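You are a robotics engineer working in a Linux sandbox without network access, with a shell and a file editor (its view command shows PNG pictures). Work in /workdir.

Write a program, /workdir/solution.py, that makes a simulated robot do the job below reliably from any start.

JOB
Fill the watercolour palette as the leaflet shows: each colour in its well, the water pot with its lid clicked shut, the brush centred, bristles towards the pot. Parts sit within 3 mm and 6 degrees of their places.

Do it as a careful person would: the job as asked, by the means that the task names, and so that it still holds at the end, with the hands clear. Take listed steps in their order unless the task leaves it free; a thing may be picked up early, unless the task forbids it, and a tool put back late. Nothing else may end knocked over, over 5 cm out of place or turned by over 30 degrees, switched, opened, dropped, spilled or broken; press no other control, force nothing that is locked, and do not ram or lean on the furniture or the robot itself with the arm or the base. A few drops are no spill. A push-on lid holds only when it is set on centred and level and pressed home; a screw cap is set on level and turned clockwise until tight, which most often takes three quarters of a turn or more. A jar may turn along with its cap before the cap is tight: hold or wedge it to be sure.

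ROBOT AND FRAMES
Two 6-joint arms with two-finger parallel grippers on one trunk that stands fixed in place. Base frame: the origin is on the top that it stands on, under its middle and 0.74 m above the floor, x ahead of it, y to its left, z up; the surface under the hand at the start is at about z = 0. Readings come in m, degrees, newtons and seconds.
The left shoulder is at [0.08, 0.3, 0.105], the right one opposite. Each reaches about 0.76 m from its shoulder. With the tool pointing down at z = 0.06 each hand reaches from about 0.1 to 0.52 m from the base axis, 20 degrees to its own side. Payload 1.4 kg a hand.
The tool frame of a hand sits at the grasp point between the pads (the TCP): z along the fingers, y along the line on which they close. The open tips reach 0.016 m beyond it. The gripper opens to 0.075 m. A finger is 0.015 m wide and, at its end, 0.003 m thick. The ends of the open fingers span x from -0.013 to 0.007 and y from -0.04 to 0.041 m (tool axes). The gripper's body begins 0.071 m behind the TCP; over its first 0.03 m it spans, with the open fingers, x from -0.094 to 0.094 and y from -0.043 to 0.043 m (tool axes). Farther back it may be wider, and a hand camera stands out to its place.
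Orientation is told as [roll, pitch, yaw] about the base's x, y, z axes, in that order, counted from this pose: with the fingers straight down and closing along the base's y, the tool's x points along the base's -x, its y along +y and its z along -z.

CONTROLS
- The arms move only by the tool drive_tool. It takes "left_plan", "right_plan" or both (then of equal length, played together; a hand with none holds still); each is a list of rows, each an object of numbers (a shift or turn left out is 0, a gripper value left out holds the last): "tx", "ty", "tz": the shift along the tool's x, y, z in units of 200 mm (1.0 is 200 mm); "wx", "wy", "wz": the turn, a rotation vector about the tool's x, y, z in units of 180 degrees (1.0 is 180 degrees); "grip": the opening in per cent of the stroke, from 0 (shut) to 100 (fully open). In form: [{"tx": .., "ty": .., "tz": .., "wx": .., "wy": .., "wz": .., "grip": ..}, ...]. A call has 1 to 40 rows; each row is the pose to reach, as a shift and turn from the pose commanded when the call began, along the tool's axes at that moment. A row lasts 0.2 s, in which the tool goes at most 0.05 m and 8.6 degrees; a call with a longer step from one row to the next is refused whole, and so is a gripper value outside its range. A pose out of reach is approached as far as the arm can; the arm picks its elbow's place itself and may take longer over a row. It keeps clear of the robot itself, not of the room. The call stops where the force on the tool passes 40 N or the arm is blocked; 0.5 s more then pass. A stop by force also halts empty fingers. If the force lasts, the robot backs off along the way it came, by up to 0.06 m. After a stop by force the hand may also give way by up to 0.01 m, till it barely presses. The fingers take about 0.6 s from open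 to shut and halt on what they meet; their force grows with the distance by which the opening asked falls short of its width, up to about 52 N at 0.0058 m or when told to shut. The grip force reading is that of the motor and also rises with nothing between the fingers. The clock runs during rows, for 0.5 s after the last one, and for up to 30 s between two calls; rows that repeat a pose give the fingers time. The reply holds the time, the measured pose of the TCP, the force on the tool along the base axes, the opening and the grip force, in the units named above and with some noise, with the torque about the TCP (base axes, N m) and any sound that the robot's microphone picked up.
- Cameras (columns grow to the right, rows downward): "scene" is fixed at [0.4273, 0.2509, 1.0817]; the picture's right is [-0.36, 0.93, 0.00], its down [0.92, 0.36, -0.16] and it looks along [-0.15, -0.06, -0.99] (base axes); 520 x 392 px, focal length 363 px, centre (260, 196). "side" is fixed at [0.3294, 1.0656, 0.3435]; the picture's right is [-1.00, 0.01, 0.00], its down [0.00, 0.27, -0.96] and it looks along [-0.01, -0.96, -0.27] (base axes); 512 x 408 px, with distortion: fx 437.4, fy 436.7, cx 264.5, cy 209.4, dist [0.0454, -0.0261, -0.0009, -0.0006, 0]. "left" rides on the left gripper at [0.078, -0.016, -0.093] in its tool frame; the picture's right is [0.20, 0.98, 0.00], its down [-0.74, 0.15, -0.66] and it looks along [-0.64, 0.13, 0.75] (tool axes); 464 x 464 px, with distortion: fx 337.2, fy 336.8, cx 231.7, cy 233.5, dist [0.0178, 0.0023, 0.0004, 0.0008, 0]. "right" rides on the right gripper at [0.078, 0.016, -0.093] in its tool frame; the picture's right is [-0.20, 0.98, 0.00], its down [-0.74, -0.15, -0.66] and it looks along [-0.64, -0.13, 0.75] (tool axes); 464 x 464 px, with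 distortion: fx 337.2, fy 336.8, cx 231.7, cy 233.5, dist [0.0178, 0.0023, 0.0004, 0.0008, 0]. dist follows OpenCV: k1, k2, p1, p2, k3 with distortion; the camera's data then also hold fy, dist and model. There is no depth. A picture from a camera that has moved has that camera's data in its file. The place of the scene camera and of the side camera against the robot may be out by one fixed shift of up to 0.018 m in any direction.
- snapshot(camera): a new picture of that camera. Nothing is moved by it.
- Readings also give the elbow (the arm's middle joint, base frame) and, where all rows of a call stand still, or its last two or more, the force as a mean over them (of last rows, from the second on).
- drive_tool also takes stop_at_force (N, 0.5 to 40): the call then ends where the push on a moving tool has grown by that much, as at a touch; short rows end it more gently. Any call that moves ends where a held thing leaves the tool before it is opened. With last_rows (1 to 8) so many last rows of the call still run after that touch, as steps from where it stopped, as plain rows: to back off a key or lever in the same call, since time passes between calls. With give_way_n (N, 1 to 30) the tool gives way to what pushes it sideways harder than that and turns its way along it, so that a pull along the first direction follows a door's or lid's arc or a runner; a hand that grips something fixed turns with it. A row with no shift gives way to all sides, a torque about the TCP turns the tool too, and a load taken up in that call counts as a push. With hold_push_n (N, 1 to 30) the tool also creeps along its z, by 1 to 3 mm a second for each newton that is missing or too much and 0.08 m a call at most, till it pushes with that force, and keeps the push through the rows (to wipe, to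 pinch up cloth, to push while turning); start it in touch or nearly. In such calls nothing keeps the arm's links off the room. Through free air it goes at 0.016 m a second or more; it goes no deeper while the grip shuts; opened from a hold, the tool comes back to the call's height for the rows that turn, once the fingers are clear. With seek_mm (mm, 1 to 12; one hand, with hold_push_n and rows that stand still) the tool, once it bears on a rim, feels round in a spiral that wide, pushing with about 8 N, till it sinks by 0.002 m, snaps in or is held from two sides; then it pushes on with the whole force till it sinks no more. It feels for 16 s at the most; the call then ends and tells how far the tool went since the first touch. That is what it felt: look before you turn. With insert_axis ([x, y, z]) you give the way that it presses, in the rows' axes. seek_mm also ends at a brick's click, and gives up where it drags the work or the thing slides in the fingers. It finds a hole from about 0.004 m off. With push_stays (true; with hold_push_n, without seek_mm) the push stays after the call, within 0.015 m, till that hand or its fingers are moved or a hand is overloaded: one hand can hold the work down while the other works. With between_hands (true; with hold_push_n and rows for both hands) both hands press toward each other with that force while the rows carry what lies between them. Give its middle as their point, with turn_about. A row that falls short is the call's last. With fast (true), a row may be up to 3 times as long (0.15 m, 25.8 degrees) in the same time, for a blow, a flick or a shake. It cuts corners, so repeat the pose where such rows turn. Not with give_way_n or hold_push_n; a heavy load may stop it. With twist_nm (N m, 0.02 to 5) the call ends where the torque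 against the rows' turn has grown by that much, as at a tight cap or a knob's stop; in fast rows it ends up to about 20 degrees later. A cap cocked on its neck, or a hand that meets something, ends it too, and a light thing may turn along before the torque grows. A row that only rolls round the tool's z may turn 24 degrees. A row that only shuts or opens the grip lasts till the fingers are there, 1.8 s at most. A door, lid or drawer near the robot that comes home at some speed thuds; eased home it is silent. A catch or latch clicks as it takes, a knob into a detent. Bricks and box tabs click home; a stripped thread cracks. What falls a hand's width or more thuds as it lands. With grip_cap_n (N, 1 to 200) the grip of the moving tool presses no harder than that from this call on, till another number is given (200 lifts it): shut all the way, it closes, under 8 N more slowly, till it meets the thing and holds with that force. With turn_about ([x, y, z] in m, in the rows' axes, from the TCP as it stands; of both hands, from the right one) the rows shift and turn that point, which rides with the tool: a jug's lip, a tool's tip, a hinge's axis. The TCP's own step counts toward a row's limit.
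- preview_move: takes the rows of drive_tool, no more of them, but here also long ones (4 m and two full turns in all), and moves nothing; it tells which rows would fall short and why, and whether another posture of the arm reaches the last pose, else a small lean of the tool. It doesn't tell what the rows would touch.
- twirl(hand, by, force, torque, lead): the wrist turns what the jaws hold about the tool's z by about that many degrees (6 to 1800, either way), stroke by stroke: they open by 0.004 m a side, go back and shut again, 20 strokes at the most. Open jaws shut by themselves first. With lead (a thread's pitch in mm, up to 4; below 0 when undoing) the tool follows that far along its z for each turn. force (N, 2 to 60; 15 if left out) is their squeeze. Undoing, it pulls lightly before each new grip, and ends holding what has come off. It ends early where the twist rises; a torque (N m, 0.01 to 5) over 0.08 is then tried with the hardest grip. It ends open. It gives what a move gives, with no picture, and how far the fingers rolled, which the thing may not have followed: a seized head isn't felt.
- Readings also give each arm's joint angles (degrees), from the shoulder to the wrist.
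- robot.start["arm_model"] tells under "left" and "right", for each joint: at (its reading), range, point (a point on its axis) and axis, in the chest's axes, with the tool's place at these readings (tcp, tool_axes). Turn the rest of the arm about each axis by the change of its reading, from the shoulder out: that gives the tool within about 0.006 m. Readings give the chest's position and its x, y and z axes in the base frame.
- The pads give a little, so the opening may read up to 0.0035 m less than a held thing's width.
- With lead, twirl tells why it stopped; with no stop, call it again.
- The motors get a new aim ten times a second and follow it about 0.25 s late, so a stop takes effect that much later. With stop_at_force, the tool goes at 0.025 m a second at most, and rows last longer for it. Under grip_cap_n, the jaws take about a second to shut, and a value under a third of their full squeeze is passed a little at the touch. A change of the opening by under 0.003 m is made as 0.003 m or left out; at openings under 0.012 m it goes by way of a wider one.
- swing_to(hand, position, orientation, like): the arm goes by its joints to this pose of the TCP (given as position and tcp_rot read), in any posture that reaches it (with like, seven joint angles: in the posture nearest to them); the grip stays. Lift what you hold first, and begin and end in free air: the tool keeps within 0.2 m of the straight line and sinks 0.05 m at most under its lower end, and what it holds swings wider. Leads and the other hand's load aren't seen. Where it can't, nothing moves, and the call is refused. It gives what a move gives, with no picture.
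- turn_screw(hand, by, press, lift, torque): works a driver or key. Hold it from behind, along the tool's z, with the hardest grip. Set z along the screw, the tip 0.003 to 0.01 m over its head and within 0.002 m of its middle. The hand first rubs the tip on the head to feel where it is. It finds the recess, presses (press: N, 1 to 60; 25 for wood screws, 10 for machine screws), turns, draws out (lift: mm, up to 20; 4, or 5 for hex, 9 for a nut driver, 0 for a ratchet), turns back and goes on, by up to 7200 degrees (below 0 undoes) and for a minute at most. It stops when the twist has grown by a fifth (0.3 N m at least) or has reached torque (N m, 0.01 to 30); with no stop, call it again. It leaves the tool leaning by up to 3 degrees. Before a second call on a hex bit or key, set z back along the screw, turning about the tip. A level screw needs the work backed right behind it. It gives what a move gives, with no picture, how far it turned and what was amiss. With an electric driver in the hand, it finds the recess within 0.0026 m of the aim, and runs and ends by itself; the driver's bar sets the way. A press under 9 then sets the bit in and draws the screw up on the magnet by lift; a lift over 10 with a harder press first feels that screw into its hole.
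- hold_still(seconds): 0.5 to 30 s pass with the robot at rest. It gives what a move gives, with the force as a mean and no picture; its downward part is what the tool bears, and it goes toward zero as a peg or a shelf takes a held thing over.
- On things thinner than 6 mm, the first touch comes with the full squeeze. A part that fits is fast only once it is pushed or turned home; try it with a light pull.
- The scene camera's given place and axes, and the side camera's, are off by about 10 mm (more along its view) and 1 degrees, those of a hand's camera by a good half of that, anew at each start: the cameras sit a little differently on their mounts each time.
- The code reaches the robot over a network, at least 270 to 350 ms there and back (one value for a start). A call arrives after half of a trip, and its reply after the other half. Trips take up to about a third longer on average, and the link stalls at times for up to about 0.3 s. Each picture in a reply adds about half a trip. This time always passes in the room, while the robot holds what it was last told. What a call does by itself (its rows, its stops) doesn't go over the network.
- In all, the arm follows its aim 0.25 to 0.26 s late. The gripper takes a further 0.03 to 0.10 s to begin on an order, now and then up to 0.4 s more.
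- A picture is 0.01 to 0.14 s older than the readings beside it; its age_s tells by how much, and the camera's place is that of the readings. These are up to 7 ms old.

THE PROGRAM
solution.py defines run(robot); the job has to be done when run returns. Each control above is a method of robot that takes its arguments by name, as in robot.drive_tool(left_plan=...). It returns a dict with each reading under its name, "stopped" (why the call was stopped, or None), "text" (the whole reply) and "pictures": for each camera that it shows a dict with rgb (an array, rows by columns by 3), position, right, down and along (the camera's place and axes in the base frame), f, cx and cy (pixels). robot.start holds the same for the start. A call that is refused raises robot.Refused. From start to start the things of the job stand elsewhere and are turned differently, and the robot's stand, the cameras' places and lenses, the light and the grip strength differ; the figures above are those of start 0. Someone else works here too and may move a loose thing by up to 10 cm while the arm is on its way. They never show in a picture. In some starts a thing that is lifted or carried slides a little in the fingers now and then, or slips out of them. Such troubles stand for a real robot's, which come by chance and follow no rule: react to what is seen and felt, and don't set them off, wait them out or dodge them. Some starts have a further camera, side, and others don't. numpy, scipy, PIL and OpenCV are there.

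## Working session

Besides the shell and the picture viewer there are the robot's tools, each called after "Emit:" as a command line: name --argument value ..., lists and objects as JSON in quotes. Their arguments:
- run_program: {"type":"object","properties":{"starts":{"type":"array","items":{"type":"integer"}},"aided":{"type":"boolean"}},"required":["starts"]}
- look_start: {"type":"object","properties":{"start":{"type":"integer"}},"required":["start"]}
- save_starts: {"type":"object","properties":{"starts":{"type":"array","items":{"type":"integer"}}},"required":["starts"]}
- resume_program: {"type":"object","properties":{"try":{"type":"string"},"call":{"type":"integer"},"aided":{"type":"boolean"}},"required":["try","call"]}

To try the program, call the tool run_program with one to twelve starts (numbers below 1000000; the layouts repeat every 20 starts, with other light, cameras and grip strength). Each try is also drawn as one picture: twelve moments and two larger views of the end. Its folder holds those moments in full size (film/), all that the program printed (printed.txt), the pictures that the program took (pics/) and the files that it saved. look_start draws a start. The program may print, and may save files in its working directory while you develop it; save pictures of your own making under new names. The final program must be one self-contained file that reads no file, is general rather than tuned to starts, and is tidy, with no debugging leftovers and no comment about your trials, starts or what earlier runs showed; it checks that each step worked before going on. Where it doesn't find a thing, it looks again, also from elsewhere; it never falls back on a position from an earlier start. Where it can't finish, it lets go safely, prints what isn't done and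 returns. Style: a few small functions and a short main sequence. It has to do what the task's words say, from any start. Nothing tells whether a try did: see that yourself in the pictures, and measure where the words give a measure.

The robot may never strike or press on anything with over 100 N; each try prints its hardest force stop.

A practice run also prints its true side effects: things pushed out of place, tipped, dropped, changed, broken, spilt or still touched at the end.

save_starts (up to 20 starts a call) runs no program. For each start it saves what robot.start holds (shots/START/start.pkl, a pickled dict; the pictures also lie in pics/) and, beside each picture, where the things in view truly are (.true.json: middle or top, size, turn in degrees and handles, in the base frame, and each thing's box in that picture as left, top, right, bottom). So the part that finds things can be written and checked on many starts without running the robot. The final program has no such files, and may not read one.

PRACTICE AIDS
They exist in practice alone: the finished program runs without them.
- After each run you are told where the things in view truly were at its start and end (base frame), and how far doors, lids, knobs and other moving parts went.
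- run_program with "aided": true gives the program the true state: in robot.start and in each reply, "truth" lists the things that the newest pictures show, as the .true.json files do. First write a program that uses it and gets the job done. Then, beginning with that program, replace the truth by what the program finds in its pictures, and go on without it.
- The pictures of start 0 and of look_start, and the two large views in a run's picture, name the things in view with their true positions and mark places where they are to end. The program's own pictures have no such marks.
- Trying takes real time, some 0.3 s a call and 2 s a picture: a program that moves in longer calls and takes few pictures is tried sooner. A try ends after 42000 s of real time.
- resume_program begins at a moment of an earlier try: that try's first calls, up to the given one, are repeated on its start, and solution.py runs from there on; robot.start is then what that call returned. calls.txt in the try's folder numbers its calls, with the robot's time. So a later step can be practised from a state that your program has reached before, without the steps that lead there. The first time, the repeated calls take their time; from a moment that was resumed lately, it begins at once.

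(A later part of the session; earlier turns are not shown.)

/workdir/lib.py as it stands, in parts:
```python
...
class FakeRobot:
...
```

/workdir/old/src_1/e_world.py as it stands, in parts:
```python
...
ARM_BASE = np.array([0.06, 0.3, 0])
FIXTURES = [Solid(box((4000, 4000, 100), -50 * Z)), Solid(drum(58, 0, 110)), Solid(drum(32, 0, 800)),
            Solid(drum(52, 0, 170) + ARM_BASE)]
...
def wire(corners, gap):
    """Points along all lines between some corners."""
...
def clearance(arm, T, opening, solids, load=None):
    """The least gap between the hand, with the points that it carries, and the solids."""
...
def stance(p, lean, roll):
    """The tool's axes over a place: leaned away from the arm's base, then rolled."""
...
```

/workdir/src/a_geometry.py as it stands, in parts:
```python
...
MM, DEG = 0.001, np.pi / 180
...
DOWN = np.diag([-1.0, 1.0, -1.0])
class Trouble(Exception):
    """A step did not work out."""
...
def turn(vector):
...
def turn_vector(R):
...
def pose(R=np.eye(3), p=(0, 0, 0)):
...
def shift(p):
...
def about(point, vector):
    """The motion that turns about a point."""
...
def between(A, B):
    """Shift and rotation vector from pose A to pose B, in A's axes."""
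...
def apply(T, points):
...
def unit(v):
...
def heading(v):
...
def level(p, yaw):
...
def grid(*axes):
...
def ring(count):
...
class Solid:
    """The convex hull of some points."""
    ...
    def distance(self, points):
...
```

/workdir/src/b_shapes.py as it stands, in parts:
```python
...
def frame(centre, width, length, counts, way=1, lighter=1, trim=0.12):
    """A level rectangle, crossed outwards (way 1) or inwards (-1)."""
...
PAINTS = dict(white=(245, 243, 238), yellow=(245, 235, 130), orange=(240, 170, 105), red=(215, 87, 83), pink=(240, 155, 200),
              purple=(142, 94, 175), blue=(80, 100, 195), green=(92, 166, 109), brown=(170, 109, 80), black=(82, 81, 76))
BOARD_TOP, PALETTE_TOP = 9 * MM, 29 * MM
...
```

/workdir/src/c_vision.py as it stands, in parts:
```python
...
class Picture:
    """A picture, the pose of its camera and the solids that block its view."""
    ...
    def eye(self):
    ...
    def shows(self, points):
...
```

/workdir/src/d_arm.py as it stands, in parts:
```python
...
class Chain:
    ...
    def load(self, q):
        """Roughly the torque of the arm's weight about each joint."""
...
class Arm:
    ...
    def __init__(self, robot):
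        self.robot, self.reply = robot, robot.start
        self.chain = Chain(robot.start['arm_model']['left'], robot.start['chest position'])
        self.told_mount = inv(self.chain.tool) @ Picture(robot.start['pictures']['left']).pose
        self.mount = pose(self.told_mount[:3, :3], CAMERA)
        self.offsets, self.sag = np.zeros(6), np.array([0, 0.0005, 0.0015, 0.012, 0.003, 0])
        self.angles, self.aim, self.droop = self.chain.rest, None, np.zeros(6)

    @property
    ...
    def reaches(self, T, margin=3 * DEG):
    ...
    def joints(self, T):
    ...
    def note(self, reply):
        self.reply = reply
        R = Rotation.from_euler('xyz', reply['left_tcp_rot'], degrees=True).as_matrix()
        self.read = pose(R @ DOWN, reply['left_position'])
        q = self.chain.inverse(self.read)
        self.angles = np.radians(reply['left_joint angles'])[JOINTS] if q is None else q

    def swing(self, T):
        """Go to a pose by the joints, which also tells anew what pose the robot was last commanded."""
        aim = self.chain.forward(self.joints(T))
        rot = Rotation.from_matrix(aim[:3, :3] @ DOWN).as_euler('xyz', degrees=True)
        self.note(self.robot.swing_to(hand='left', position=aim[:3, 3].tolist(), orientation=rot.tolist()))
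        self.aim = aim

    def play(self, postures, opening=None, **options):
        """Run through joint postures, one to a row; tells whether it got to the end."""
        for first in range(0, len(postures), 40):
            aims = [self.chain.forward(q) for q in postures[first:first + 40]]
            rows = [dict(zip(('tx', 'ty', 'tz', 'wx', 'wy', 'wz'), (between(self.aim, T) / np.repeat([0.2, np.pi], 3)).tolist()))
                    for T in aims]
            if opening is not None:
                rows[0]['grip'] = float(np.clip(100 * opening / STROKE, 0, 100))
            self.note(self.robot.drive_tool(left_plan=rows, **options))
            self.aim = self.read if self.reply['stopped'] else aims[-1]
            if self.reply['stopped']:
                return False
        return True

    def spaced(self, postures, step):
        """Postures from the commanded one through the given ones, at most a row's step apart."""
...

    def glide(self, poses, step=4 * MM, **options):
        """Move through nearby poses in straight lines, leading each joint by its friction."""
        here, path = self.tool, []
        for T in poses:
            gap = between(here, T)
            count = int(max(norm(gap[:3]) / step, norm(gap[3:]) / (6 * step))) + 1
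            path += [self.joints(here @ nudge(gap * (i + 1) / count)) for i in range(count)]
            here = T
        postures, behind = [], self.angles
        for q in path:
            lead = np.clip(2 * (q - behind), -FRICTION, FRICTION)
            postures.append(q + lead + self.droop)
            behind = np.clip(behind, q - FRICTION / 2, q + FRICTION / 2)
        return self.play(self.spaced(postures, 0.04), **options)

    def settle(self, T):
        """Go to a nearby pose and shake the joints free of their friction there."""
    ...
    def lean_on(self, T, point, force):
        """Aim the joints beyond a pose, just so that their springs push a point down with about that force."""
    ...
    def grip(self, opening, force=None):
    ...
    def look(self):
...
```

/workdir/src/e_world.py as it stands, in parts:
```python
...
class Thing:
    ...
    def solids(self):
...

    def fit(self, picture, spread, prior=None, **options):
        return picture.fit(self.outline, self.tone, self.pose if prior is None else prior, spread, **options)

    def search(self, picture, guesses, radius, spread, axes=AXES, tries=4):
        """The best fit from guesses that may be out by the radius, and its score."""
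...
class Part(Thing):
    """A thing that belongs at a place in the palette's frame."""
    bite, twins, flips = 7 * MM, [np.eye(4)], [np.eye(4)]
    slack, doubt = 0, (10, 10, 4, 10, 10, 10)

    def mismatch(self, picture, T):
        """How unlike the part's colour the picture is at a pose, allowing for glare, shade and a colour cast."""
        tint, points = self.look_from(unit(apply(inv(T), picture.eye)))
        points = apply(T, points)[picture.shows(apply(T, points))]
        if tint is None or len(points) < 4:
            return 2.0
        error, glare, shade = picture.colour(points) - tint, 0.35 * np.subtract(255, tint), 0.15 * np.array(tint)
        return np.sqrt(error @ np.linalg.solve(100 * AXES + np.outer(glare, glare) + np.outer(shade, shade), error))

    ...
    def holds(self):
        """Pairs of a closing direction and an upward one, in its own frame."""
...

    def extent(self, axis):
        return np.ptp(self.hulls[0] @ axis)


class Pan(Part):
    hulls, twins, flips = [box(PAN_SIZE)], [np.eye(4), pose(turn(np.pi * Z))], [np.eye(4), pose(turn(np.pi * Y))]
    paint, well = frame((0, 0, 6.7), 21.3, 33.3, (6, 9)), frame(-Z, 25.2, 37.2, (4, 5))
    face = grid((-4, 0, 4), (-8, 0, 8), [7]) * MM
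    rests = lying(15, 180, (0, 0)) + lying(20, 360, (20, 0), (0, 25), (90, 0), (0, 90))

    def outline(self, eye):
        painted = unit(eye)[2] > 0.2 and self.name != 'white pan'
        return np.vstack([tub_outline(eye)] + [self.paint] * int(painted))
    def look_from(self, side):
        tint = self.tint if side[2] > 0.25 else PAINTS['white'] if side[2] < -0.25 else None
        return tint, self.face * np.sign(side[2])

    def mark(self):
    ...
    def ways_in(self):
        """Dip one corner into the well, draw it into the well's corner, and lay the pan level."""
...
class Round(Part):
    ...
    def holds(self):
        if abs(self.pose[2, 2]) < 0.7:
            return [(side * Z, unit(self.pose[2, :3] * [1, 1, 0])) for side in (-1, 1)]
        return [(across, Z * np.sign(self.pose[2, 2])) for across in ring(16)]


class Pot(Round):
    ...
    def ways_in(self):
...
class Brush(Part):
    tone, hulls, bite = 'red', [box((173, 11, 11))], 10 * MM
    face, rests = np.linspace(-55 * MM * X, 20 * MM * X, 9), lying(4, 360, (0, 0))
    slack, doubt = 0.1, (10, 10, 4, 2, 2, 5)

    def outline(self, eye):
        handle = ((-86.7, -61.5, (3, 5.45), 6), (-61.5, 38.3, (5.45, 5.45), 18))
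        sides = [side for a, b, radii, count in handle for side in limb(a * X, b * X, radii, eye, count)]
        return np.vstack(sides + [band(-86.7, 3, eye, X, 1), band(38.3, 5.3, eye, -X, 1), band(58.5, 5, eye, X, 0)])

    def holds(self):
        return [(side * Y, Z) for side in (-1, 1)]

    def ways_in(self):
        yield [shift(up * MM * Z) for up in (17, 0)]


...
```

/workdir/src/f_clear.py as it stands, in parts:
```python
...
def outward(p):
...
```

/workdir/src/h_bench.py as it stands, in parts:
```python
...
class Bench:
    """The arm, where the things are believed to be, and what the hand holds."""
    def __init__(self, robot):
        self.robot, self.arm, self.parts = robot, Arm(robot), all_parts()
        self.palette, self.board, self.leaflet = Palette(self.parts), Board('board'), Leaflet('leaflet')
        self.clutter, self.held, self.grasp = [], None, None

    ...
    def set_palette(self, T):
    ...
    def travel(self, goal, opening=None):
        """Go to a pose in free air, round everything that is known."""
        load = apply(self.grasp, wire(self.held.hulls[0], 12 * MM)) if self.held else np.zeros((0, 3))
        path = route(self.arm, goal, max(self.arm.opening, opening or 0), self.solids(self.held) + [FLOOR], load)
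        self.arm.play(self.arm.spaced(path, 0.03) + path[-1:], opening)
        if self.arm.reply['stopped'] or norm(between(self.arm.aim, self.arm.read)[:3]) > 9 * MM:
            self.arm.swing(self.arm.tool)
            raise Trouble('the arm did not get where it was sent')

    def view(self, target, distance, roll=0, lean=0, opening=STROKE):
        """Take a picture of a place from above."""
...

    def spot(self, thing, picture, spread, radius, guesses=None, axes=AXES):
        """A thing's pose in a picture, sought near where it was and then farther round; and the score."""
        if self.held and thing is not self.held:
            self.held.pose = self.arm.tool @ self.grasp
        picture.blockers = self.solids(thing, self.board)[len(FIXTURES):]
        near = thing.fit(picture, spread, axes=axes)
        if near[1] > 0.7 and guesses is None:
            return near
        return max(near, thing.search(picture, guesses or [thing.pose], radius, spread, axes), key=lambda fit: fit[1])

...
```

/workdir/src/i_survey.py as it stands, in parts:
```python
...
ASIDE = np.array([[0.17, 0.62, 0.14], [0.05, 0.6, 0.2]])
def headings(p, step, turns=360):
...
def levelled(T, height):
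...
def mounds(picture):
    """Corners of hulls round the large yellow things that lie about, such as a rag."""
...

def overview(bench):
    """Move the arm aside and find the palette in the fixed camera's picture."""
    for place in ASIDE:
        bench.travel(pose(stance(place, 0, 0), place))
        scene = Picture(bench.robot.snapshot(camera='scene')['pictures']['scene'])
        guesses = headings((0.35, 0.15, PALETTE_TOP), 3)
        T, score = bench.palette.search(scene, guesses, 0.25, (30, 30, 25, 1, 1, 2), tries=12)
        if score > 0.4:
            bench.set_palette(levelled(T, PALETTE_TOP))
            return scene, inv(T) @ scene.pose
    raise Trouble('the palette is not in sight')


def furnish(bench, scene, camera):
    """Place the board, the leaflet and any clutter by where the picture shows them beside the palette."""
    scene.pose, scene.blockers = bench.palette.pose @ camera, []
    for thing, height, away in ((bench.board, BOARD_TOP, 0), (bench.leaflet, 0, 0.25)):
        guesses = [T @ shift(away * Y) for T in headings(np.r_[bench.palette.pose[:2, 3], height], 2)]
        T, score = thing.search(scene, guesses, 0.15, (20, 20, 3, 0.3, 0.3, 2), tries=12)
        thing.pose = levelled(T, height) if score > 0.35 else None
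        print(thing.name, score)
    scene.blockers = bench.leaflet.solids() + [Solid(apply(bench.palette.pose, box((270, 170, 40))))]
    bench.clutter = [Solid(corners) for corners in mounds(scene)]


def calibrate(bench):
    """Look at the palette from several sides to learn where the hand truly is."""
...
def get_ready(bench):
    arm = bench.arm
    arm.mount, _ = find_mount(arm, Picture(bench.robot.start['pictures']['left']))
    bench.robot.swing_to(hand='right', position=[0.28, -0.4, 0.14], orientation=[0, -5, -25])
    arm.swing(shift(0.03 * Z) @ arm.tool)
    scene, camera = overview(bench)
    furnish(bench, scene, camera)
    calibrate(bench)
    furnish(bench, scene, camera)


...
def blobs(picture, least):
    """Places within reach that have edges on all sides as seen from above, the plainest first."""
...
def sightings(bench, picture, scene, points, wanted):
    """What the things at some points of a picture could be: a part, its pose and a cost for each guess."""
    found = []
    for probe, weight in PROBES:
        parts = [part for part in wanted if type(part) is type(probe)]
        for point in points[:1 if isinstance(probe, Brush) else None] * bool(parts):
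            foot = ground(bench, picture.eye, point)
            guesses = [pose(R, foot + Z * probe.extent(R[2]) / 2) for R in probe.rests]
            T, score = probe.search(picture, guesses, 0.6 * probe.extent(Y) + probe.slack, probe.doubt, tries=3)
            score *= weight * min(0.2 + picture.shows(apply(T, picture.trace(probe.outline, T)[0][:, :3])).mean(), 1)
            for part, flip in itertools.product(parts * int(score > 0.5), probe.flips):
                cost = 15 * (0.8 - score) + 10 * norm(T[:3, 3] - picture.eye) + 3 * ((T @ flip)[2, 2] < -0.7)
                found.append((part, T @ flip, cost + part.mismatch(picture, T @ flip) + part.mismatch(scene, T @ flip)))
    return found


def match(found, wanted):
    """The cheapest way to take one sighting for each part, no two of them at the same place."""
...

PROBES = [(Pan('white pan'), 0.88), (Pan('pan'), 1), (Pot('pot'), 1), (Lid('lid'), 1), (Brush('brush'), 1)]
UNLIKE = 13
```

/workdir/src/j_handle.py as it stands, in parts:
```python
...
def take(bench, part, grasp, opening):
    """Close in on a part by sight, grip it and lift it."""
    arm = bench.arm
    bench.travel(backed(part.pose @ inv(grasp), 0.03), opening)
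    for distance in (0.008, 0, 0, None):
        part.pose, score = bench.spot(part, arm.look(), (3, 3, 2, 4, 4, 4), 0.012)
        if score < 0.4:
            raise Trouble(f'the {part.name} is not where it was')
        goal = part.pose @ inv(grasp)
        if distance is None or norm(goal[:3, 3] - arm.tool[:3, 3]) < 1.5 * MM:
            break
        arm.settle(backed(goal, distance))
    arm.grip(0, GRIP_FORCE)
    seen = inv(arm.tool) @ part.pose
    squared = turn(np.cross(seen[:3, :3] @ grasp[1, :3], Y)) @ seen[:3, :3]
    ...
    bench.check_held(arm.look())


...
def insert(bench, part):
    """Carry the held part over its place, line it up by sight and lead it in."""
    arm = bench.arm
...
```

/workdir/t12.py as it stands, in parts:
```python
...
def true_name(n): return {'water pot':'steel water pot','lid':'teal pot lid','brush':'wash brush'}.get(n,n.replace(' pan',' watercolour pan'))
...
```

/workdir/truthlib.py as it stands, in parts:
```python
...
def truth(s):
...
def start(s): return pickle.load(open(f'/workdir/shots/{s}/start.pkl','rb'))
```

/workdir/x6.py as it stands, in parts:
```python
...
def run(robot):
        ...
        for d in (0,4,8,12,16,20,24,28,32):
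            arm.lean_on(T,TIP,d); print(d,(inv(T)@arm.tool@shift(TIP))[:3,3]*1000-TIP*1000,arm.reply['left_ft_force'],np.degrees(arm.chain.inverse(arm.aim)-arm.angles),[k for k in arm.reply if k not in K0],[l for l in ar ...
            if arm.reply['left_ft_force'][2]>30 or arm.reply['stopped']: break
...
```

```bash
cd /workdir && python3 - <<'E'
p='/workdir/src/e_world.py'; s=open(p).read()
s=s.replace("""        tint = self.tint if side[2] > 0.25 else PAINTS['white'] if side[2] < -0.25 else None
        return tint, self.face * np.sign(side[2])
""","""        return (self.tint, self.face) if side[2] > 0.2 else (PAINTS['white'], self.face * [0.5, 0.5, 0])
""").replace("if tint is None or len(points) < 4:","if len(points) < 4:")
open(p,'w').write(s)
p='/workdir/src/i_survey.py'; s=open(p).read()
s=s.replace("+ 3 * ((T @ flip)[2, 2] < -0.7)","+ 4 * np.sqrt(abs(1 - (T @ flip)[2, 2]))")
s=s.replace('''PROBES = [''','''def take_stock(bench):
    """Find the parts that are not where they were thought to be.

    The fixed camera tells where to look, and the hand's camera what lies there.
    """
    scene = overview(bench)
    hints = blobs(scene, 10)
    known = [part for part in bench.parts if part.done or any(part.covers(p) for p in hints)]
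    wanted = [part for part in bench.parts if part not in known]
    everywhere = sorted(TABLE[scene.shows(TABLE)], key=lambda p: norm(p - bench.palette.pose[:3, 3]))
    found, matches = [], {}
    for points, roll, limit in ((hints[:30], 0, 8), (hints[:30], 70, 10.5), (everywhere[:120], -40, UNLIKE)):
        while True:
            sure = known + [part for part, (cost, _) in matches.items() if cost < limit]
            points = [p for p in points if not any(part.covers(p) for part in sure)]
            if not points or len(sure) == len(bench.parts):
                break
            target = points.pop(0)
            try:
                picture = bench.view(target, 0.17, roll)
            except Trouble:
                continue
            picture.blockers = scene.blockers
            near = [p for p in [target] + blobs(picture, 14) if norm(p - picture.eye) < 0.3]
            found += sightings(bench, picture, scene, [p for p in near if not any(part.covers(p) for part in known)], wanted)
            matches = match(found, wanted)
            for part in wanted:
                part.pose = matches[part][1] if part in matches else None
            points = [p for p in points if norm(p - picture.eye) > 0.23 or not picture.shows(p + 0.03 * ring(4)).all()]
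    print('stock', {part.name: round(float(cost), 1) for part, (cost, _) in matches.items()})


TABLE = np.array([p for p in grid(np.arange(0.03, 0.75, 0.05), np.arange(-0.3, 0.75, 0.05), [0.015]) if 0.1 < norm(p - ARM_BASE) < 0.67])
PROBES = [''')
s=s.replace('''def overview(bench):
    """Move the arm aside and find the palette in the fixed camera's picture."""
    for place in ASIDE:
        bench.travel(pose(stance(place, 0, 0), place))
        scene = Picture(bench.robot.snapshot(camera='scene')['pictures']['scene'])
        guesses = headings((0.35, 0.15, PALETTE_TOP), 3)
        T, score = bench.palette.search(scene, guesses, 0.25, (30, 30, 25, 1, 1, 2), tries=12)
        if score > 0.4:
            bench.set_palette(levelled(T, PALETTE_TOP))
            return scene, inv(T) @ scene.pose
    raise Trouble('the palette is not in sight')


def furnish(bench, scene, camera):
    """Place the board, the leaflet and any clutter by where the picture shows them beside the palette."""
    scene.pose, scene.blockers = bench.palette.pose @ camera, []
''','''def overview(bench):
    """Move the arm aside and find the large things in the fixed camera's picture, which is returned."""
    for place in ASIDE:
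        bench.travel(pose(stance(place, 0, 0), place))
        scene = Picture(bench.robot.snapshot(camera='scene')['pictures']['scene'])
        scene.pose = bench.correction @ scene.pose
        guesses = headings((0.35, 0.15, PALETTE_TOP), 3)
        T, score = bench.palette.search(scene, guesses, 0.25, (30, 30, 25, 1, 1, 2), tries=12)
        print('palette', score)
        if score > 0.4:
            bench.set_palette(levelled(T, PALETTE_TOP))
            scene.pose = bench.palette.pose @ inv(T) @ scene.pose
            furnish(bench, scene)
            return scene
    raise Trouble('the palette is not in sight')


def furnish(bench, scene):
    """Place the board, the leaflet and any clutter."""
''')
s=s.replace('''    bench.clutter = [Solid(corners) for corners in mounds(scene)]
''','''    bench.clutter = [Solid(corners) for corners in mounds(scene)]
    scene.blockers = bench.leaflet.solids() + FIXTURES[1:]
''')
s=s.replace('''    scene, camera = overview(bench)
    furnish(bench, scene, camera)
    calibrate(bench)
    furnish(bench, scene, camera)
''','''    overview(bench)
    seen = bench.palette.pose
    calibrate(bench)
    bench.correction = bench.palette.pose @ inv(seen)
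''')
open(p,'w').write(s)
p='/workdir/src/h_bench.py'; s=open(p).read()
s=s.replace("self.clutter, self.held, self.grasp = [], None, None","self.clutter, self.held, self.grasp, self.correction = [], None, None, np.eye(4)")
open(p,'w').write(s)
p='/workdir/src/e_world.py'; s=open(p).read()
s=s.replace('''    def fit(self, picture, spread''','''    def covers(self, point):
        """Whether a point lies on the thing as seen from above."""
        return any(solid.distance(np.r_[point[:2], solid.centre[2]]) < 6 * MM for solid in self.solids())

    def fit(self, picture, spread''')
open(p,'w').write(s)
E
python3 t19.py | sed 's/np.float64//g' | cut -c1-170
```

```text
011_start0 1249 69.321697473526
white pan ((4.9), array([ 1., -2.,  5.]), 9, 0) [(4.9), (5.2), (5.5)] [((8.5), 'yellow pan'), ((10.5), 'pink pan')]
yellow pan ((7.5), array([-2.,  1.,  1.]), 13, 14) [(7.5), (7.7), (8.8)] [((8.4), 'orange pan'), ((8.9), 'white pan')]
orange pan ((3.3), array([ 0., -2.,  5.]), 14, 15) [(3.3), (4.9), (4.9)] [((8.0), 'red pan'), ((8.5), 'brown pan')]
red pan ((6.4), array([-2.,  0., -0.]), 18, 18) [(6.4), (6.6), (6.7)] [((8.9), 'pink pan'), ((8.9), 'white pan')]
pink pan ((7.0), array([-1.,  2.,  0.]), 2, 0) [(7.0), (7.9), (8.6)] [((8.9), 'white pan'), ((9.0), 'white pan')]
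purple pan ((4.5), array([ 2., -4.,  2.]), 1, 0) [(4.5), (4.9), (5.0)] [((8.9), 'white pan'), ((9.2), 'white pan')]
blue pan ((3.4), array([-2.,  1.,  2.]), 3, 0) [(3.4), (4.3), (4.5)] [((8.9), 'white pan'), ((9.3), 'white pan')]
green pan ((5.3), array([-0., -5.,  1.]), 1, 0) [(5.3), (6.1), (8.2)] [((8.9), 'white pan'), ((9.3), 'white pan')]
brown pan ((6.4), array([-2.,  2.,  5.]), 21, 0) [(6.4), (6.6), (7.0)] [((7.3), 'red pan'), ((7.5), 'orange pan')]
black pan ((11.4), array([-10.,   4.,  10.]), 34, 28) [(11.4), (19.0)] [((8.9), 'white pan'), ((9.2), 'white pan')]
water pot ((5.6), array([ 2., -3.,  0.]), 1, 0) [(5.6)] [((15.8), '-')]
lid ((6.5), array([ 2., -4., -0.]), 11, 11) [(6.5), (8.3), (8.4)] [((16.4), '-')]
brush ((5.8), array([ 2.,  0., -5.]), 3, 9) [(5.8)] []
011_start3 1535 64.23618149757385
white pan ((4.6), array([-2., -0.,  3.]), 7, 0) [(4.6), (8.2), (8.6)] [((10.8), 'blue pan'), ((11.5), '-')]
yellow pan ((4.3), array([-1.,  2., -1.]), 1, 0) [(4.3), (4.8), (5.1)] [((8.2), 'white pan'), ((8.6), 'white pan')]
orange pan ((6.2), array([-1., -0.,  3.]), 23, 25) [(6.2), (6.7), (7.4)] [((6.2), 'brown pan'), ((6.8), 'brown pan')]
red pan ((4.7), array([-3.,  0.,  1.]), 14, 14) [(4.7), (4.8), (5.3)] [((7.9), 'brown pan'), ((8.2), 'white pan')]
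pink pan ((4.1), array([ 1., -1.,  1.]), 1, 0) [(4.1), (5.1), (6.4)] [((8.2), 'white pan'), ((8.6), 'white pan')]
purple pan ((4.1), array([-0.,  1.,  4.]), 8, 0) [(4.1), (4.5), (4.7)] [((8.2), 'white pan'), ((8.6), 'white pan')]
blue pan ((5.2), array([-3.,  0.,  1.]), 30, 31) [(5.2), (8.0), (8.1)] [((8.2), 'white pan'), ((8.6), 'white pan')]
green pan ((4.4), array([-1.,  1.,  3.]), 5, 0) [(4.4), (4.9), (5.1)] [((8.2), 'white pan'), ((8.6), 'white pan')]
brown pan ((3.8), array([-2., -5.,  2.]), 2, 0) [(3.8), (4.3), (4.8)] [((8.2), 'white pan'), ((8.6), 'white pan')]
black pan ((3.7), array([ 3.,  0., -3.]), 0, 0) [(3.7), (4.0), (4.8)] [((8.2), 'white pan'), ((8.6), 'white pan')]
water pot ((5.2), array([ 0., -1.,  0.]), 1, 0) [(5.2)] [((12.5), 'lid'), ((14.3), '-')]
lid ((4.7), array([-1., -1.,  2.]), 15, 15) [(4.7), (4.8), (5.3)] [((11.2), '-'), ((18.4), '-')]
brush ((4.7), array([1., 2., 3.]), 3, 9) [(4.7)] []
```

```bash
cd /workdir && python3 - <<'E'
p='/workdir/src/i_survey.py'; s=open(p).read()
s=s.replace("""            found += sightings(bench, picture, scene, [p for p in near if not any(part.covers(p) for part in known)], wanted)
""","""            found += [(part, T, cost) for part, T, cost in sightings(bench, picture, scene, near, wanted)
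                      if all(norm(T[:3, 3] - other.pose[:3, 3]) > 0.011 for other in known)]
""").replace("if part.done or any(part.covers","if part.done or part is bench.held or any(part.covers")
open(p,'w').write(s)

p='/workdir/src/e_world.py'; s=open(p).read()
s=s.replace("""    slack, doubt = 0, (10, 10, 4, 10, 10, 10)
""","""    axis, slack, doubt = Z, 0, (10, 10, 4, 10, 10, 10)
""").replace("""    slack, doubt = 0.1, (10, 10, 4, 2, 2, 5)
""","""    axis, slack, doubt = X, 0.1, (10, 10, 4, 2, 2, 5)
""")
s=s.replace("""        if abs(self.pose[2, 2]) < 0.7:
            return [(side * Z, unit(self.pose[2, :3] * [1, 1, 0])) for side in (-1, 1)]
""","""        if abs(self.pose[2, 2]) < 0.7:
            up = unit(self.pose[2, :3] * [1, 1, 0])
            return [(side * np.cross(Z, up), up) for side in (-1, 1)]
""")
s=s.replace('''    def extent(self, axis):
        return np.ptp(self.hulls[0] @ axis)
''','''    def extent(self, axis):
        return np.ptp(self.hulls[0] @ axis)

    def lands(self, up):
        """How far from upright it comes to rest when it is let go with that side up."""
        planes = self.shape.planes
        return np.arccos(-planes[np.argmax(planes[:, :3] @ up / planes[:, 3]), 2])

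    @functools.cached_property
    def shape(self):
        return Solid(self.hulls[0])
''')
open(p,'w').write(s)

p='/workdir/src/d_arm.py'; s=open(p).read()
s=s.replace("""        self.angles, self.aim, self.droop = self.chain.rest, None, np.zeros(6)
""","""        self.angles, self.aim, self.droop, self.heard = self.chain.rest, None, np.zeros(6), ''
""").replace("""        self.reply = reply
""","""        self.reply, self.heard = reply, self.heard + str(reply.get('heard', ''))
""")
s=s.replace("""        self.note(self.robot.swing_to(hand='left', position=aim[:3, 3].tolist(), orientation=rot.tolist()))
""","""        self.note(self.robot.swing_to(hand='left', position=aim[:3, 3].tolist(), orientation=rot.tolist(),
                                      like=list(self.reply['left_joint angles'])))
""")
s=s.replace('''        """Run through joint postures, one to a row; tells whether it got to the end."""''','''        """Run through joint postures, one to a row."""''')
s=s.replace("""            self.aim = self.read if self.reply['stopped'] else aims[-1]
            if self.reply['stopped']:
                return False
        return True
""","""            self.aim = aims[-1]
            if self.reply['stopped']:
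                self.give_up(self.reply['stopped'])

    def give_up(self, reason):
        self.swing(self.tool)
        raise Trouble(f'the arm was stopped: {reason}')
""").replace("        return self.play(self.spaced(postures, 0.04), **options)","        self.play(self.spaced(postures, 0.04))").replace("def glide(self, poses, step=4 * MM, **options)","def glide(self, poses, step)")
open(p,'w').write(s)

p='/workdir/src/h_bench.py'; s=open(p).read()
s=s.replace("""        if self.arm.reply['stopped'] or norm(between(self.arm.aim, self.arm.read)[:3]) > 9 * MM:
            self.arm.swing(self.arm.tool)
            raise Trouble('the arm did not get where it was sent')
""","""        if norm(between(self.arm.aim, self.arm.read)[:3]) > 9 * MM:
            self.arm.give_up('it did not get where it was sent')
""")
a=s.index("    def spot(")
s=s[:a]+'''    def spot(self, thing, picture, spread, turns=(), axes=AXES):
        """A thing's pose in a picture, sought where it was and then shifted and turned; and the score."""
        picture.blockers = self.solids(thing, self.board)[len(FIXTURES):]
        near = thing.fit(picture, spread, axes=axes)
        if near[1] > 0.7:
            return near
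        guesses = [thing.pose] + [about(thing.pose[:3, 3], axes @ vector * DEG) @ thing.pose for vector in turns]
        far, score = thing.search(picture, guesses, 0.015, spread, axes)
        return (far, score) if score > near[1] + 0.04 else near

    def check_palette(self, picture):
        T, score = self.spot(self.palette, picture, (4, 4, 2, 0.5, 0.5, 1))
        if score < 0.5:
            raise Trouble('the palette is not where it was')
        self.set_palette(T)

    def check_loose(self, part, picture, spread):
        T, score = self.spot(part, picture, spread, np.vstack([12 * ring(8), 24 * ring(8), [10 * Z, -10 * Z]]))
        part.pose = T if score > 0.45 else None
        if part.pose is None:
            raise Trouble(f'the {part.name} is not where it was')

    def feel_grip(self):
        """Forget a part that is no longer between the fingers."""
        if self.held and abs(self.arm.opening + MM - self.held.extent(self.grasp[1, :3])) > 4 * MM:
            self.held.pose, self.held = None, None
        return self.held is not None

    def check_held(self, part, picture):
        """Find how the part sits between the fingers."""
        if not self.feel_grip():
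            raise Trouble(f'the {part.name} is not between the fingers')
        tool = self.arm.tool
        part.pose = tool @ self.grasp
        T, score = self.spot(part, picture, (2, 0.4, 2, 1, 6, 1), np.outer(range(-45, 46, 10), Y), tool[:3, :3])
        if score > 0.4:
            part.pose, self.grasp = T, inv(tool) @ T
'''
open(p,'w').write(s)
E
cat > src/j_plan.py <<'E'


# ---------------------------------------------------------------- planning grasps
# A grasp is the part's pose in the tool's frame.

TIP = np.array([0.5, 0, 16]) * MM
DETOUR = 25


def backed(T, distance):
    """A pose of the tool drawn back between upward and its own axis."""
    return shift(distance * unit(Z - T[:3, 2])) @ T


def strain(arm, poses, opening, solids):
    """A cost for poses of the tool that are near the joints' limits or near the solids; inf if they fail."""
    if not all(arm.reaches(T) for T in poses):
        return np.inf
    gap = min(clearance(arm, T, opening, solids) for T in poses)
    roll = max(abs(arm.joints(T)[5]) for T in poses)
    return np.inf if gap < -2 * MM else max(5 - gap / MM, 0) ** 2 / 2 + (roll / (80 * DEG)) ** 2


def cheapest(options, extra, best=(np.inf, None)):
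    """The least sum of an option's own cost and its extra one, which is reckoned only where it can matter."""
    for cost, option in sorted(options, key=lambda item: item[0]):
        if cost >= best[0]:
            break
        best = min(best, (cost + extra(option), option), key=lambda item: item[0])
    return best


def best_way_in(bench, part, grasp):
    """The cost of the easiest way into the part's place, and its poses along it in the palette's frame."""
    solids, opening = bench.solids(part), part.extent(grasp[1, :3]) + 7 * MM

    def tool(T):
        return bench.palette.pose @ T @ inv(grasp)

    paths = [[part.place @ step @ twin for step in way] for twin in part.twins for way in part.ways_in()]
    return cheapest([(10 * (1 + tool(path[0])[2, 2]), path) for path in paths],
                    lambda path: strain(bench.arm, [backed(tool(path[0]), 0.035), tool(path[0]), tool(path[-1])], opening, solids))


def free_places(bench, part):
    """The roomiest places on the board within easy reach."""
    solids = bench.solids(bench.board)[1:]
    places = apply(bench.board.pose, grid(np.arange(-280, 281, 20), np.arange(-100, 101, 20), [0]) * MM)
    room = np.min([solid.distance(places + 8 * MM * Z) for solid in solids], 0)
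    return places[np.argsort(0.2 * np.abs(norm(places - ARM_BASE, axis=1) - 0.35) - np.minimum(room, 0.07))[:24:6]]


def best_way_down(bench, part, grasp):
    """The cost of setting the part down so that it lies more as it should, and its pose there."""
    solids, goal, options = bench.solids(part), bench.palette.pose @ part.place, []
    places, outline = free_places(bench, part), wire(part.hulls[0], 12 * MM)
    for yaw, lean in grid(range(0, 360, 20), range(-40, 41, 10)):
        R, *near = (turn(yaw * DEG * Z) @ DOWN @ turn((lean + more) * DEG * Y) @ grasp[:3, :3] for more in (0, -12, 12))
        off = min(norm(turn_vector(R.T @ goal[:3, :3] @ twin[:3, :3])) for twin in part.twins[:2])
        drop = part.extent(R[2]) / 2
        cost = DETOUR + abs(lean) / 5 + 12 * max(part.lands(other[2]) for other in near) + 5 * off + 300 * drop
        options += [(cost, pose(R, place + drop * Z)) for place in places]

    def trouble(T):
        points, tool = apply(T, outline), T @ inv(grasp)
        on_board = np.abs(apply(inv(bench.board.pose), points)[:, :2] / [0.315, 0.13]).max() < 1
        if not on_board or min(solid.distance(points).min() for solid in bench.solids(part, bench.board)[1:]) < 0.015:
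            return np.inf
        return strain(bench.arm, [backed(tool, 0.035), tool], part.extent(grasp[1, :3]) + 8 * MM, solids)

    return cheapest(options, trouble)


def ways_to_take(bench, part):
    """Costs and ways to take the part where it lies: the grasp to aim at, the one it gives, and the opening."""
    solids, options = bench.solids(part), []
    for (across, up), lean in itertools.product(part.holds(), range(-40, 41, 10)):
        tip = shift((part.extent(up) / 2 - part.bite + 6 * MM * abs(np.sin(lean * DEG))) * up)
        square = tip @ pose(np.c_[np.cross(up, across), across, -up] @ turn(lean * DEG * Y))
        grasp, variants = inv(square @ shift(-TIP)), []
        for skew, spare in grid((0, -12, 12), (14, 9)):
            aim = inv(square @ pose(turn(skew * DEG * X)) @ shift(-TIP))
            failed = sum(norm(turn_vector(R.T @ (part.pose @ inv(aim))[:3, :3])) < 25 * DEG for R in bench.tried)
            variants.append((abs(lean) / 5 + abs(skew) / 1.5 + (14 - spare) / 2 + 6 * failed,
                             (aim, grasp, part.extent(across) + spare * MM)))
        options.append(cheapest(variants, lambda way: strain(
            bench.arm, [backed(part.pose @ inv(way[0]), back) for back in (0.03, 0.01, 0)], way[2], solids)))
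    return options


def choose_grasp(bench, part):
    options = ways_to_take(bench, part)
    best = cheapest(options, lambda way: best_way_in(bench, part, way[1])[0])
    if best[0] > DETOUR + 10:
        best = cheapest(options, lambda way: best_way_down(bench, part, way[1])[0], best)
    if best[1] is None:
        raise Trouble(f'there is no way to take the {part.name}')
    return best
E
rm src/j_handle.py; cat > src/k_handle.py <<'E'


# ---------------------------------------------------------------- handling the parts

GRIP_FORCE = 15


def take(bench, part):
    """Close in on a part by sight, grip it and lift it."""
    arm = bench.arm
    cost, (aim, _, opening) = choose_grasp(bench, part)
    print('take', part.name, round(cost, 1))
    bench.tried.append((part.pose @ inv(aim))[:3, :3])
    bench.travel(backed(part.pose @ inv(aim), 0.03), opening)
    for distance in (0.008, 0, 0, None):
        bench.check_loose(part, arm.look(), (3, 3, 2, 4, 4, 4))
        goal = part.pose @ inv(aim)
        if distance is None or norm(goal[:3, 3] - arm.tool[:3, 3]) < 1.5 * MM:
            break
        arm.settle(backed(goal, distance))
    arm.grip(0, GRIP_FORCE)
    seen = inv(arm.tool) @ part.pose
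    squared = turn(np.cross(seen[:3, :3] @ unit(aim[1, :3].round(0) if isinstance(part, Pan) else aim[1, :3]), Y)) @ seen[:3, :3]
    bench.held, bench.grasp, arm.heard = part, pose(squared, seen[:3, 3] * [1, 0, 1]), ''
    arm.glide([backed(arm.tool, 0.02)], 8 * MM)
    bench.check_held(part, arm.look())


def let_go(bench):
    arm = bench.arm
    arm.grip(arm.opening + 8 * MM)
    bench.held.pose, bench.held = arm.tool @ bench.grasp, None
    arm.glide([backed(arm.tool, 0.012), backed(arm.tool, 0.03)], 6 * MM)


def insert(bench, part, path):
    """Carry the held part over its place, line it up by sight and lead it in."""
    arm = bench.arm

    def tool_at(T):
        return bench.palette.pose @ T @ inv(bench.grasp)

    bench.travel(backed(tool_at(path[0]), 0.03))
    for _ in range(4):
        picture = arm.look()
        bench.check_held(part, picture)
        bench.check_palette(picture)
        if norm(between(path[0], inv(bench.palette.pose) @ part.pose)[:3]) < 1.3 * MM:
            break
        arm.settle(tool_at(path[0]))
    arm.glide([tool_at(T) for T in path[1:]], 1.5 * MM)
    let_go(bench)


def set_down(bench, part):
    """Put the held part on a free place, to be taken anew."""
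    _, T = best_way_down(bench, part, bench.grasp)
    if T is None:
        raise Trouble(f'there is no place to set the {part.name} down')
    bench.travel(backed(T @ inv(bench.grasp), 0.03))
    bench.check_held(part, bench.arm.look())
    bench.arm.glide([shift(height * MM * Z) @ T @ inv(bench.grasp) for height in (8, -1)], 3 * MM)
    let_go(bench)
    part.pose = None


def is_home(bench, part, picture=None):
    """Whether the part is seen to sit in its place."""
    home = part.pose = bench.palette.pose @ part.place @ min(part.twins, key=lambda twin: norm(between(bench.palette.pose @ part.place @ twin, part.pose)))
    if picture is None or picture.shows(apply(home, part.hulls[0])).mean() < 0.7:
        picture = bench.view(home[:3, 3], 0.13 + part.extent(X) / 3)
    bench.check_palette(picture)
    home = part.pose = bench.palette.pose @ part.place @ pose((inv(bench.palette.pose @ part.place) @ home)[:3, :3])
    bench.check_loose(part, picture, (2, 2, 1.5, 4, 4, 3))
    print('home?', part.name, (between(home, part.pose) / np.repeat([MM, DEG], 3)).round(1))
    return norm(part.pose[:3, 3] - home[:3, 3]) < 2.5 * MM and part.axis @ between_axes(home, part.pose) @ part.axis > np.cos(5 * DEG)


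def between_axes(A, B):
    return A[:3, :3].T @ B[:3, :3]


def press_home(bench, lid):
    """Press on the middle of the lid with the shut fingers, ever harder, until it is heard to snap."""
    arm, top = bench.arm, apply(lid.pose, 6 * MM * Z)
    stances = [(abs(lean - 8) / 5, pose(stance(top, lean, roll), top) @ shift(-TIP)) for lean, roll in grid((0, 8, 16), range(-90, 91, 30))]
    _, T = cheapest(stances, lambda T: strain(arm, [backed(T, 0.03), T], 0, bench.solids(lid)))
    if T is None:
        raise Trouble('the lid cannot be reached')
    bench.travel(backed(T, 0.03), 0)
    bench.check_loose(lid, arm.look(), (3, 3, 1.5, 3, 3, 3))
    T = shift(apply(lid.pose, 6 * MM * Z) - top) @ T
    arm.settle(backed(T, 4 * MM))
    for force in range(8, 45, 5):
        arm.lean_on(T, TIP, force)
        print('press', force, arm.reply['left_ft_force'], arm.heard)
        if 'snap' in arm.heard or arm.reply['left_ft_force'][2] > 31:
            break
    arm.lean_on(T, TIP, 0)
    arm.glide([backed(T, 0.03)], 6 * MM)
    return 'snap' in arm.heard


def attempt(bench, part):
    """Take a part and put it in its place, or down where it is easier to take; tells whether it is in place."""
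    if part.pose is None:
        raise Trouble(f'the {part.name} was not found')
    if not bench.held:
        take(bench, part)
    cost, path = best_way_in(bench, part, bench.grasp)
    print('way in', round(cost, 1))
    if cost > DETOUR + 10:
        set_down(bench, part)
        return False
    insert(bench, part, path)
    if not is_home(bench, part, bench.arm.look()):
        return False
    return not isinstance(part, Lid) or press_home(bench, part)


def fit_in(bench, part):
    """Keep at a part until it is in its place, looking round anew whenever something has gone wrong."""
    bench.tried, unsure = [], False
    for _ in range(7):
        try:
            if unsure or part.pose is None:
                bench.feel_grip()
                take_stock(bench)
            part.done, unsure = attempt(bench, part), False
        except (Trouble, bench.robot.Refused) as trouble:
            print(f'{part.name}: {trouble}')
            unsure = True
        if part.done:
            return
    if bench.feel_grip():
        set_down(bench, part)


def run(robot):
    bench = Bench(robot)
    try:
        get_ready(bench)
        for part in bench.parts:
            fit_in(bench, part)
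        bench.travel(pose(stance(ASIDE[0], 0, 0), ASIDE[0]))
    except (Trouble, robot.Refused) as trouble:
        print(f'Stopped: {trouble}')
    missing = [part.name for part in bench.parts if not part.done]
    print(f'Not done: {", ".join(missing)}' if missing else 'The palette is filled.')
E
sed -i 's/self.clutter, self.held, self.grasp, self.correction = \[\], None, None, np.eye(4)/self.clutter, self.tried, self.held, self.grasp, self.correction = [], [], None, None, np.eye(4)/' src/h_bench.py
cat > t20.py <<'E'
from t12 import *
import io,contextlib
REG=pickle.load(open('tmp/reg.pkl','rb'))
def layout(s):
    b=Bench(FakeRobot(s)); scene=Picture(start(s)['pictures']['scene']); scene.pose,P,_=REG[s]; b.set_palette(P); tr=truth(s)
    with contextlib.redirect_stdout(io.StringIO()): furnish(b,scene)
    for p in b.parts:
        t=tr[true_name(p.name)]; T=level(t['centre'],t['yaw']*DEG)
        if t['tilt']==90: T=T@pose(turn(90*DEG*Y))
        elif t['tilt'] and p.name!='brush':
            l=apply(inv(b.board.pose),T[:3,3]); n=b.board.pose[:3,:3]@(X*np.sign(l[0]) if 0.32-abs(l[0])<0.135-abs(l[1]) else Y*np.sign(l[1]))
            T=about(T[:3,3],np.cross(Z,n)*t['tilt']*DEG)@T
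        p.pose=T
    return b
if __name__=='__main__':
  for s in eval(sys.argv[1]):
    b=layout(s); out=[]; t0=time.time()
    for p in b.parts:
        txt=''
        for k in range(4):
            try: cost,(aim,g,o)=choose_grasp(b,p)
            except Trouble: txt+='NONE'; break
            c,path=best_way_in(b,p,g); skew=not np.allclose(aim,g); txt+=f'{cost:.0f}'+'s'*skew
            if c<DETOUR+10: break
            c,T=best_way_down(b,p,g); la=p.lands(T[2,:3]); txt+=f'>[{np.degrees(np.arccos(T[2,2])):.0f},{np.degrees(la):.0f}]'
            if la<0.1: T=level(np.r_[T[:2,3],0.009+p.extent(Z)/2],heading(T[:,1])-np.pi/2)
            p.pose=T
        out.append(f'{p.name[:3]}:{txt}'); p.done=True; b.set_palette(b.palette.pose)
    print(s,' '.join(out),round(time.time()-t0),flush=True)
E
(python3 t20.py 'range(0,20,2)' > tmp/o1.txt 2>&1 & python3 t20.py 'range(1,20,2)' > tmp/o2.txt 2>&1; wait); sort -n tmp/o1.txt tmp/o2.txt
```

```text
0 whi:6 yel:NONE ora:9 red:NONE pin:7 pur:7 blu:7 gre:18 bro:15 bla:17 wat:0 lid:5 bru:1 6
1 whi:7 yel:14 ora:6 red:14 pin:9 pur:7 blu:7 gre:7 bro:14 bla:10 wat:0 lid:2 bru:1 8
2 whi:7 yel:15 ora:6 red:7 pin:7 pur:6 blu:11 gre:6 bro:11 bla:14 wat:0 lid:3 bru:1 7
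3 whi:7 yel:12 ora:15 red:17 pin:7 pur:9 blu:NONE gre:7 bro:14 bla:11 wat:0 lid:2 bru:1 7
4 whi:7 yel:14 ora:7 red:6 pin:6 pur:7 blu:6 gre:6 bro:12 bla:8 wat:0 lid:4 bru:1 7
5 whi:6 yel:NONE ora:6 red:14 pin:14 pur:7 blu:6 gre:7 bro:7 bla:9 wat:1 lid:2 bru:1 8
6 whi:15 yel:30s ora:6 red:12 pin:6 pur:7 blu:NONE gre:6 bro:NONE bla:11 wat:0 lid:2 bru:1 6
7 whi:8 yel:17 ora:15s red:7 pin:9 pur:7 blu:7 gre:9 bro:67>[100,90]59>[100,90]51s>[40,0]7 bla:11 wat:0 lid:2 bru:1 14
8 whi:8 yel:11 ora:6 red:25s pin:6 pur:7 blu:14 gre:7 bro:30s bla:9 wat:0 lid:2 bru:1 9
9 whi:7 yel:12 ora:6 red:9 pin:6 pur:6 blu:25s gre:7 bro:15 bla:11 wat:0 lid:3 bru:1 7
10 whi:12 yel:15 ora:7 red:6 pin:6 pur:6 blu:7 gre:7 bro:19 bla:8 wat:0 lid:7 bru:1 6
11 whi:7 yel:34s ora:6 red:15 pin:7 pur:7 blu:6 gre:7 bro:18 bla:11 wat:0 lid:2 bru:1 8
12 whi:12 yel:8 ora:6 red:17 pin:12 pur:7 blu:7 gre:7 bro:12 bla:7 wat:0 lid:2 bru:1 7
13 whi:7 yel:27s ora:7 red:9 pin:8 pur:7 blu:7 gre:6 bro:NONE bla:8 wat:0 lid:2 bru:1 7
14 whi:7 yel:7 ora:7 red:30s pin:7 pur:7 blu:8 gre:7 bro:12 bla:20 wat:0 lid:2 bru:1 7
15 whi:6 yel:15 ora:7 red:NONE pin:7 pur:6 blu:12 gre:6 bro:9 bla:11 wat:0 lid:4 bru:1 6
16 whi:7 yel:14 ora:6 red:9 pin:7 pur:7 blu:7 gre:7 bro:11 bla:12 wat:0 lid:2 bru:1 7
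17 whi:18s yel:7 ora:6 red:26s pin:7 pur:6 blu:7 gre:6 bro:11 bla:9 wat:0 lid:2 bru:2 8
18 whi:7 yel:9 ora:9 red:7 pin:7 pur:6 blu:6 gre:7 bro:15 bla:12 wat:0 lid:4 bru:1 6
19 whi:6 yel:7 ora:7 red:11 pin:11 pur:7 blu:6 gre:7 bro:NONE bla:12 wat:0 lid:2 bru:1 7
```

```bash
cd /workdir && cat > t21.py <<'E'
from t20 import *
cases=[(0,1),(0,3),(3,6),(5,1),(6,1),(6,6),(6,8),(7,8),(8,3),(8,8),(9,6),(11,1),(13,1),(13,8),(14,3),(15,3),(17,3),(19,8)]
for s,k in cases:
    b=layout(s); p=b.parts[k]
    for q in b.parts[:k]: q.done=True
    b.set_palette(b.palette.pose); T=p.pose; o=outward(T[:3,3]); F=np.c_[o,np.cross(Z,o),Z]; res=[]
    names={id(x):n for n,x in zip(['table','pole','pole','base'],FIXTURES)}; sol=b.solids(p)
    def who(x): return names.get(id(x)) or ('rag' if any(x is c for c in b.clutter) else 'board' if x.radius>0.3 and x.centre[2]<0.02 else 'leaf' if x.radius>0.2 else 'pan')
    for (across,up),lean,skew,twist in itertools.product(p.holds(),range(-50,51,10),(0,-12,12,-24,24),(0,-12,12,-24,24)):
        tip=shift((p.extent(up)/2-p.bite+6*MM*abs(np.sin(lean*DEG)))*up); sq=tip@pose(np.c_[np.cross(up,across),across,-up]@turn(lean*DEG*Y))
        G=T@sq@pose(turn(skew*DEG*X)@turn(twist*DEG*Z))@shift(-TIP); P=[backed(G,d) for d in (0.03,0.01,0)]
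        if not b.arm.reaches(G): continue
        gaps=[(min(clearance(b.arm,Q,p.extent(across)+9*MM,[x]) for Q in P),who(x)) for x in sol if norm(x.centre-G[:3,3])<x.radius+0.15]
        g,w=min(gaps); res.append((abs(lean)/5+abs(skew)/1.5+abs(twist)/1.5+max(5-g/MM,0)**2/2+20*(not all(map(b.arm.reaches,P))),f"{'xyz'[np.abs(across).argmax()]} l{lean} s{skew} t{twist} {w}{g*1000:.0f}{'' if all(map(b.arm.reaches,P)) else ' noback'}"))
    print(s,p.name,f'r={norm((T[:3,3]-ARM_BASE)[:2]):.3f} long',(F.T@T[:3,1]).round(1),'up',(F.T@T[:3,2]).round(2),[f'{c:.0f} {t}' for c,t in sorted(res)[:3]])
E
python3 t21.py
```

```text
0 yellow pan r=0.630 long [-0.   1.  -0.2] up [0.18 0.16 0.97] ['10 y l-50 s0 t0 board6', '18 y l-50 s-12 t0 board6', '18 y l-50 s0 t-12 table4']
0 red pan r=0.596 long [ 0.9 -0.3 -0.3] up [ 0.23 -0.2   0.95] ['10 x l-50 s0 t0 board7', '18 x l-50 s-12 t0 table8', '18 x l-50 s0 t12 board7']
3 blue pan r=0.519 long [ 0.2 -1.   0.2] up [0.46 0.24 0.86] ['10 y l-50 s0 t0 board9', '18 y l-50 s-12 t0 board5', '18 y l-50 s0 t-12 table8']
5 yellow pan r=0.618 long [0.5 0.8 0.1] up [ 0.33 -0.31  0.89] ['35 y l-50 s-24 t0 table1', '48 y l-50 s-24 t12 table-0', '59 y l-50 s-24 t24 table-1']
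6 yellow pan r=0.636 long [0.7 0.8 0. ] up [0. 0. 1.] ['19 y l-40 s-12 t0 table3', '26 y l-40 s-12 t-12 pan3', '37 x l-40 s12 t0 board-2']
6 blue pan r=0.506 long [ 0.5 -0.8 -0.1] up [0.48 0.23 0.85] ['10 y l-50 s0 t0 board6', '18 y l-50 s12 t0 board6', '18 y l-50 s0 t12 board5']
6 brown pan r=0.579 long [ 0.9 -0.3 -0.2] up [0.26 0.2  0.95] ['10 x l-50 s0 t0 table8', '18 x l-50 s-12 t0 board6', '18 x l-50 s0 t-12 table6']
7 brown pan r=0.574 long [0.2 1.  0. ] up [ 0.98 -0.2   0.  ] ['6 y l-30 s0 t0 board8', '8 y l-40 s0 t0 board8', '10 y l-50 s0 t0 board4']
8 red pan r=0.572 long [-0.9 -0.2  0.3] up [0.24 0.17 0.96] ['10 x l-50 s0 t0 board8', '16 x l-40 s12 t0 table7', '18 x l-50 s-12 t0 board7']
8 brown pan r=0.633 long [-0.4  0.9  0. ] up [0. 0. 1.] ['17 y l-40 s0 t-12 table3', '19 y l-40 s12 t0 table3', '24 y l-40 s12 t12 table6']
9 blue pan r=0.500 long [-0.8  0.6  0.2] up [0.42 0.21 0.88] ['10 x l-50 s0 t0 table8', '10 y l50 s0 t0 board5', '16 x l-40 s-12 t0 board11']
11 yellow pan r=0.641 long [0.7 0.7 0. ] up [0. 0. 1.] ['25 x l-40 s12 t0 board1', '35 x l-40 s24 t0 board0', '35 x l-40 s12 t-12 board0']
13 yellow pan r=0.643 long [-0.9 -0.4  0. ] up [0. 0. 1.] ['17 x l-40 s12 t0 table4', '24 x l-40 s12 t12 table6', '29 x l-40 s0 t-24 table2']
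13 brown pan r=0.584 long [ 0.  -1.   0.2] up [0.22 0.17 0.96] ['10 y l-50 s0 t0 board7', '18 y l-50 s0 t-12 table5', '18 y l-50 s0 t12 board4']
14 red pan r=0.628 long [ 0.8 -0.6  0. ] up [0. 0. 1.] ['19 y l-40 s12 t0 table3', '25 y l-50 s12 t0 board1', '35 x l-40 s-12 t0 board-1']
15 red pan r=0.555 long [-0.6  0.8  0. ] up [0.34 0.23 0.91] ['10 y l-50 s0 t0 board8', '18 x l-50 s-12 t0 table5', '18 y l-50 s12 t0 board8']
17 red pan r=0.559 long [ 0.7 -0.6 -0.3] up [ 0.24 -0.24  0.94] ['10 x l-50 s0 t0 board5', '16 x l-40 s-12 t0 board6', '18 x l-50 s-12 t0 board6']
19 brown pan r=0.633 long [-0.9  0.2  0.3] up [ 0.23 -0.23  0.95] ['28 x l-50 s-24 t0 table3', '34 x l-50 s-24 t-12 table5', '35 x l-50 s-12 t24 table4']
```

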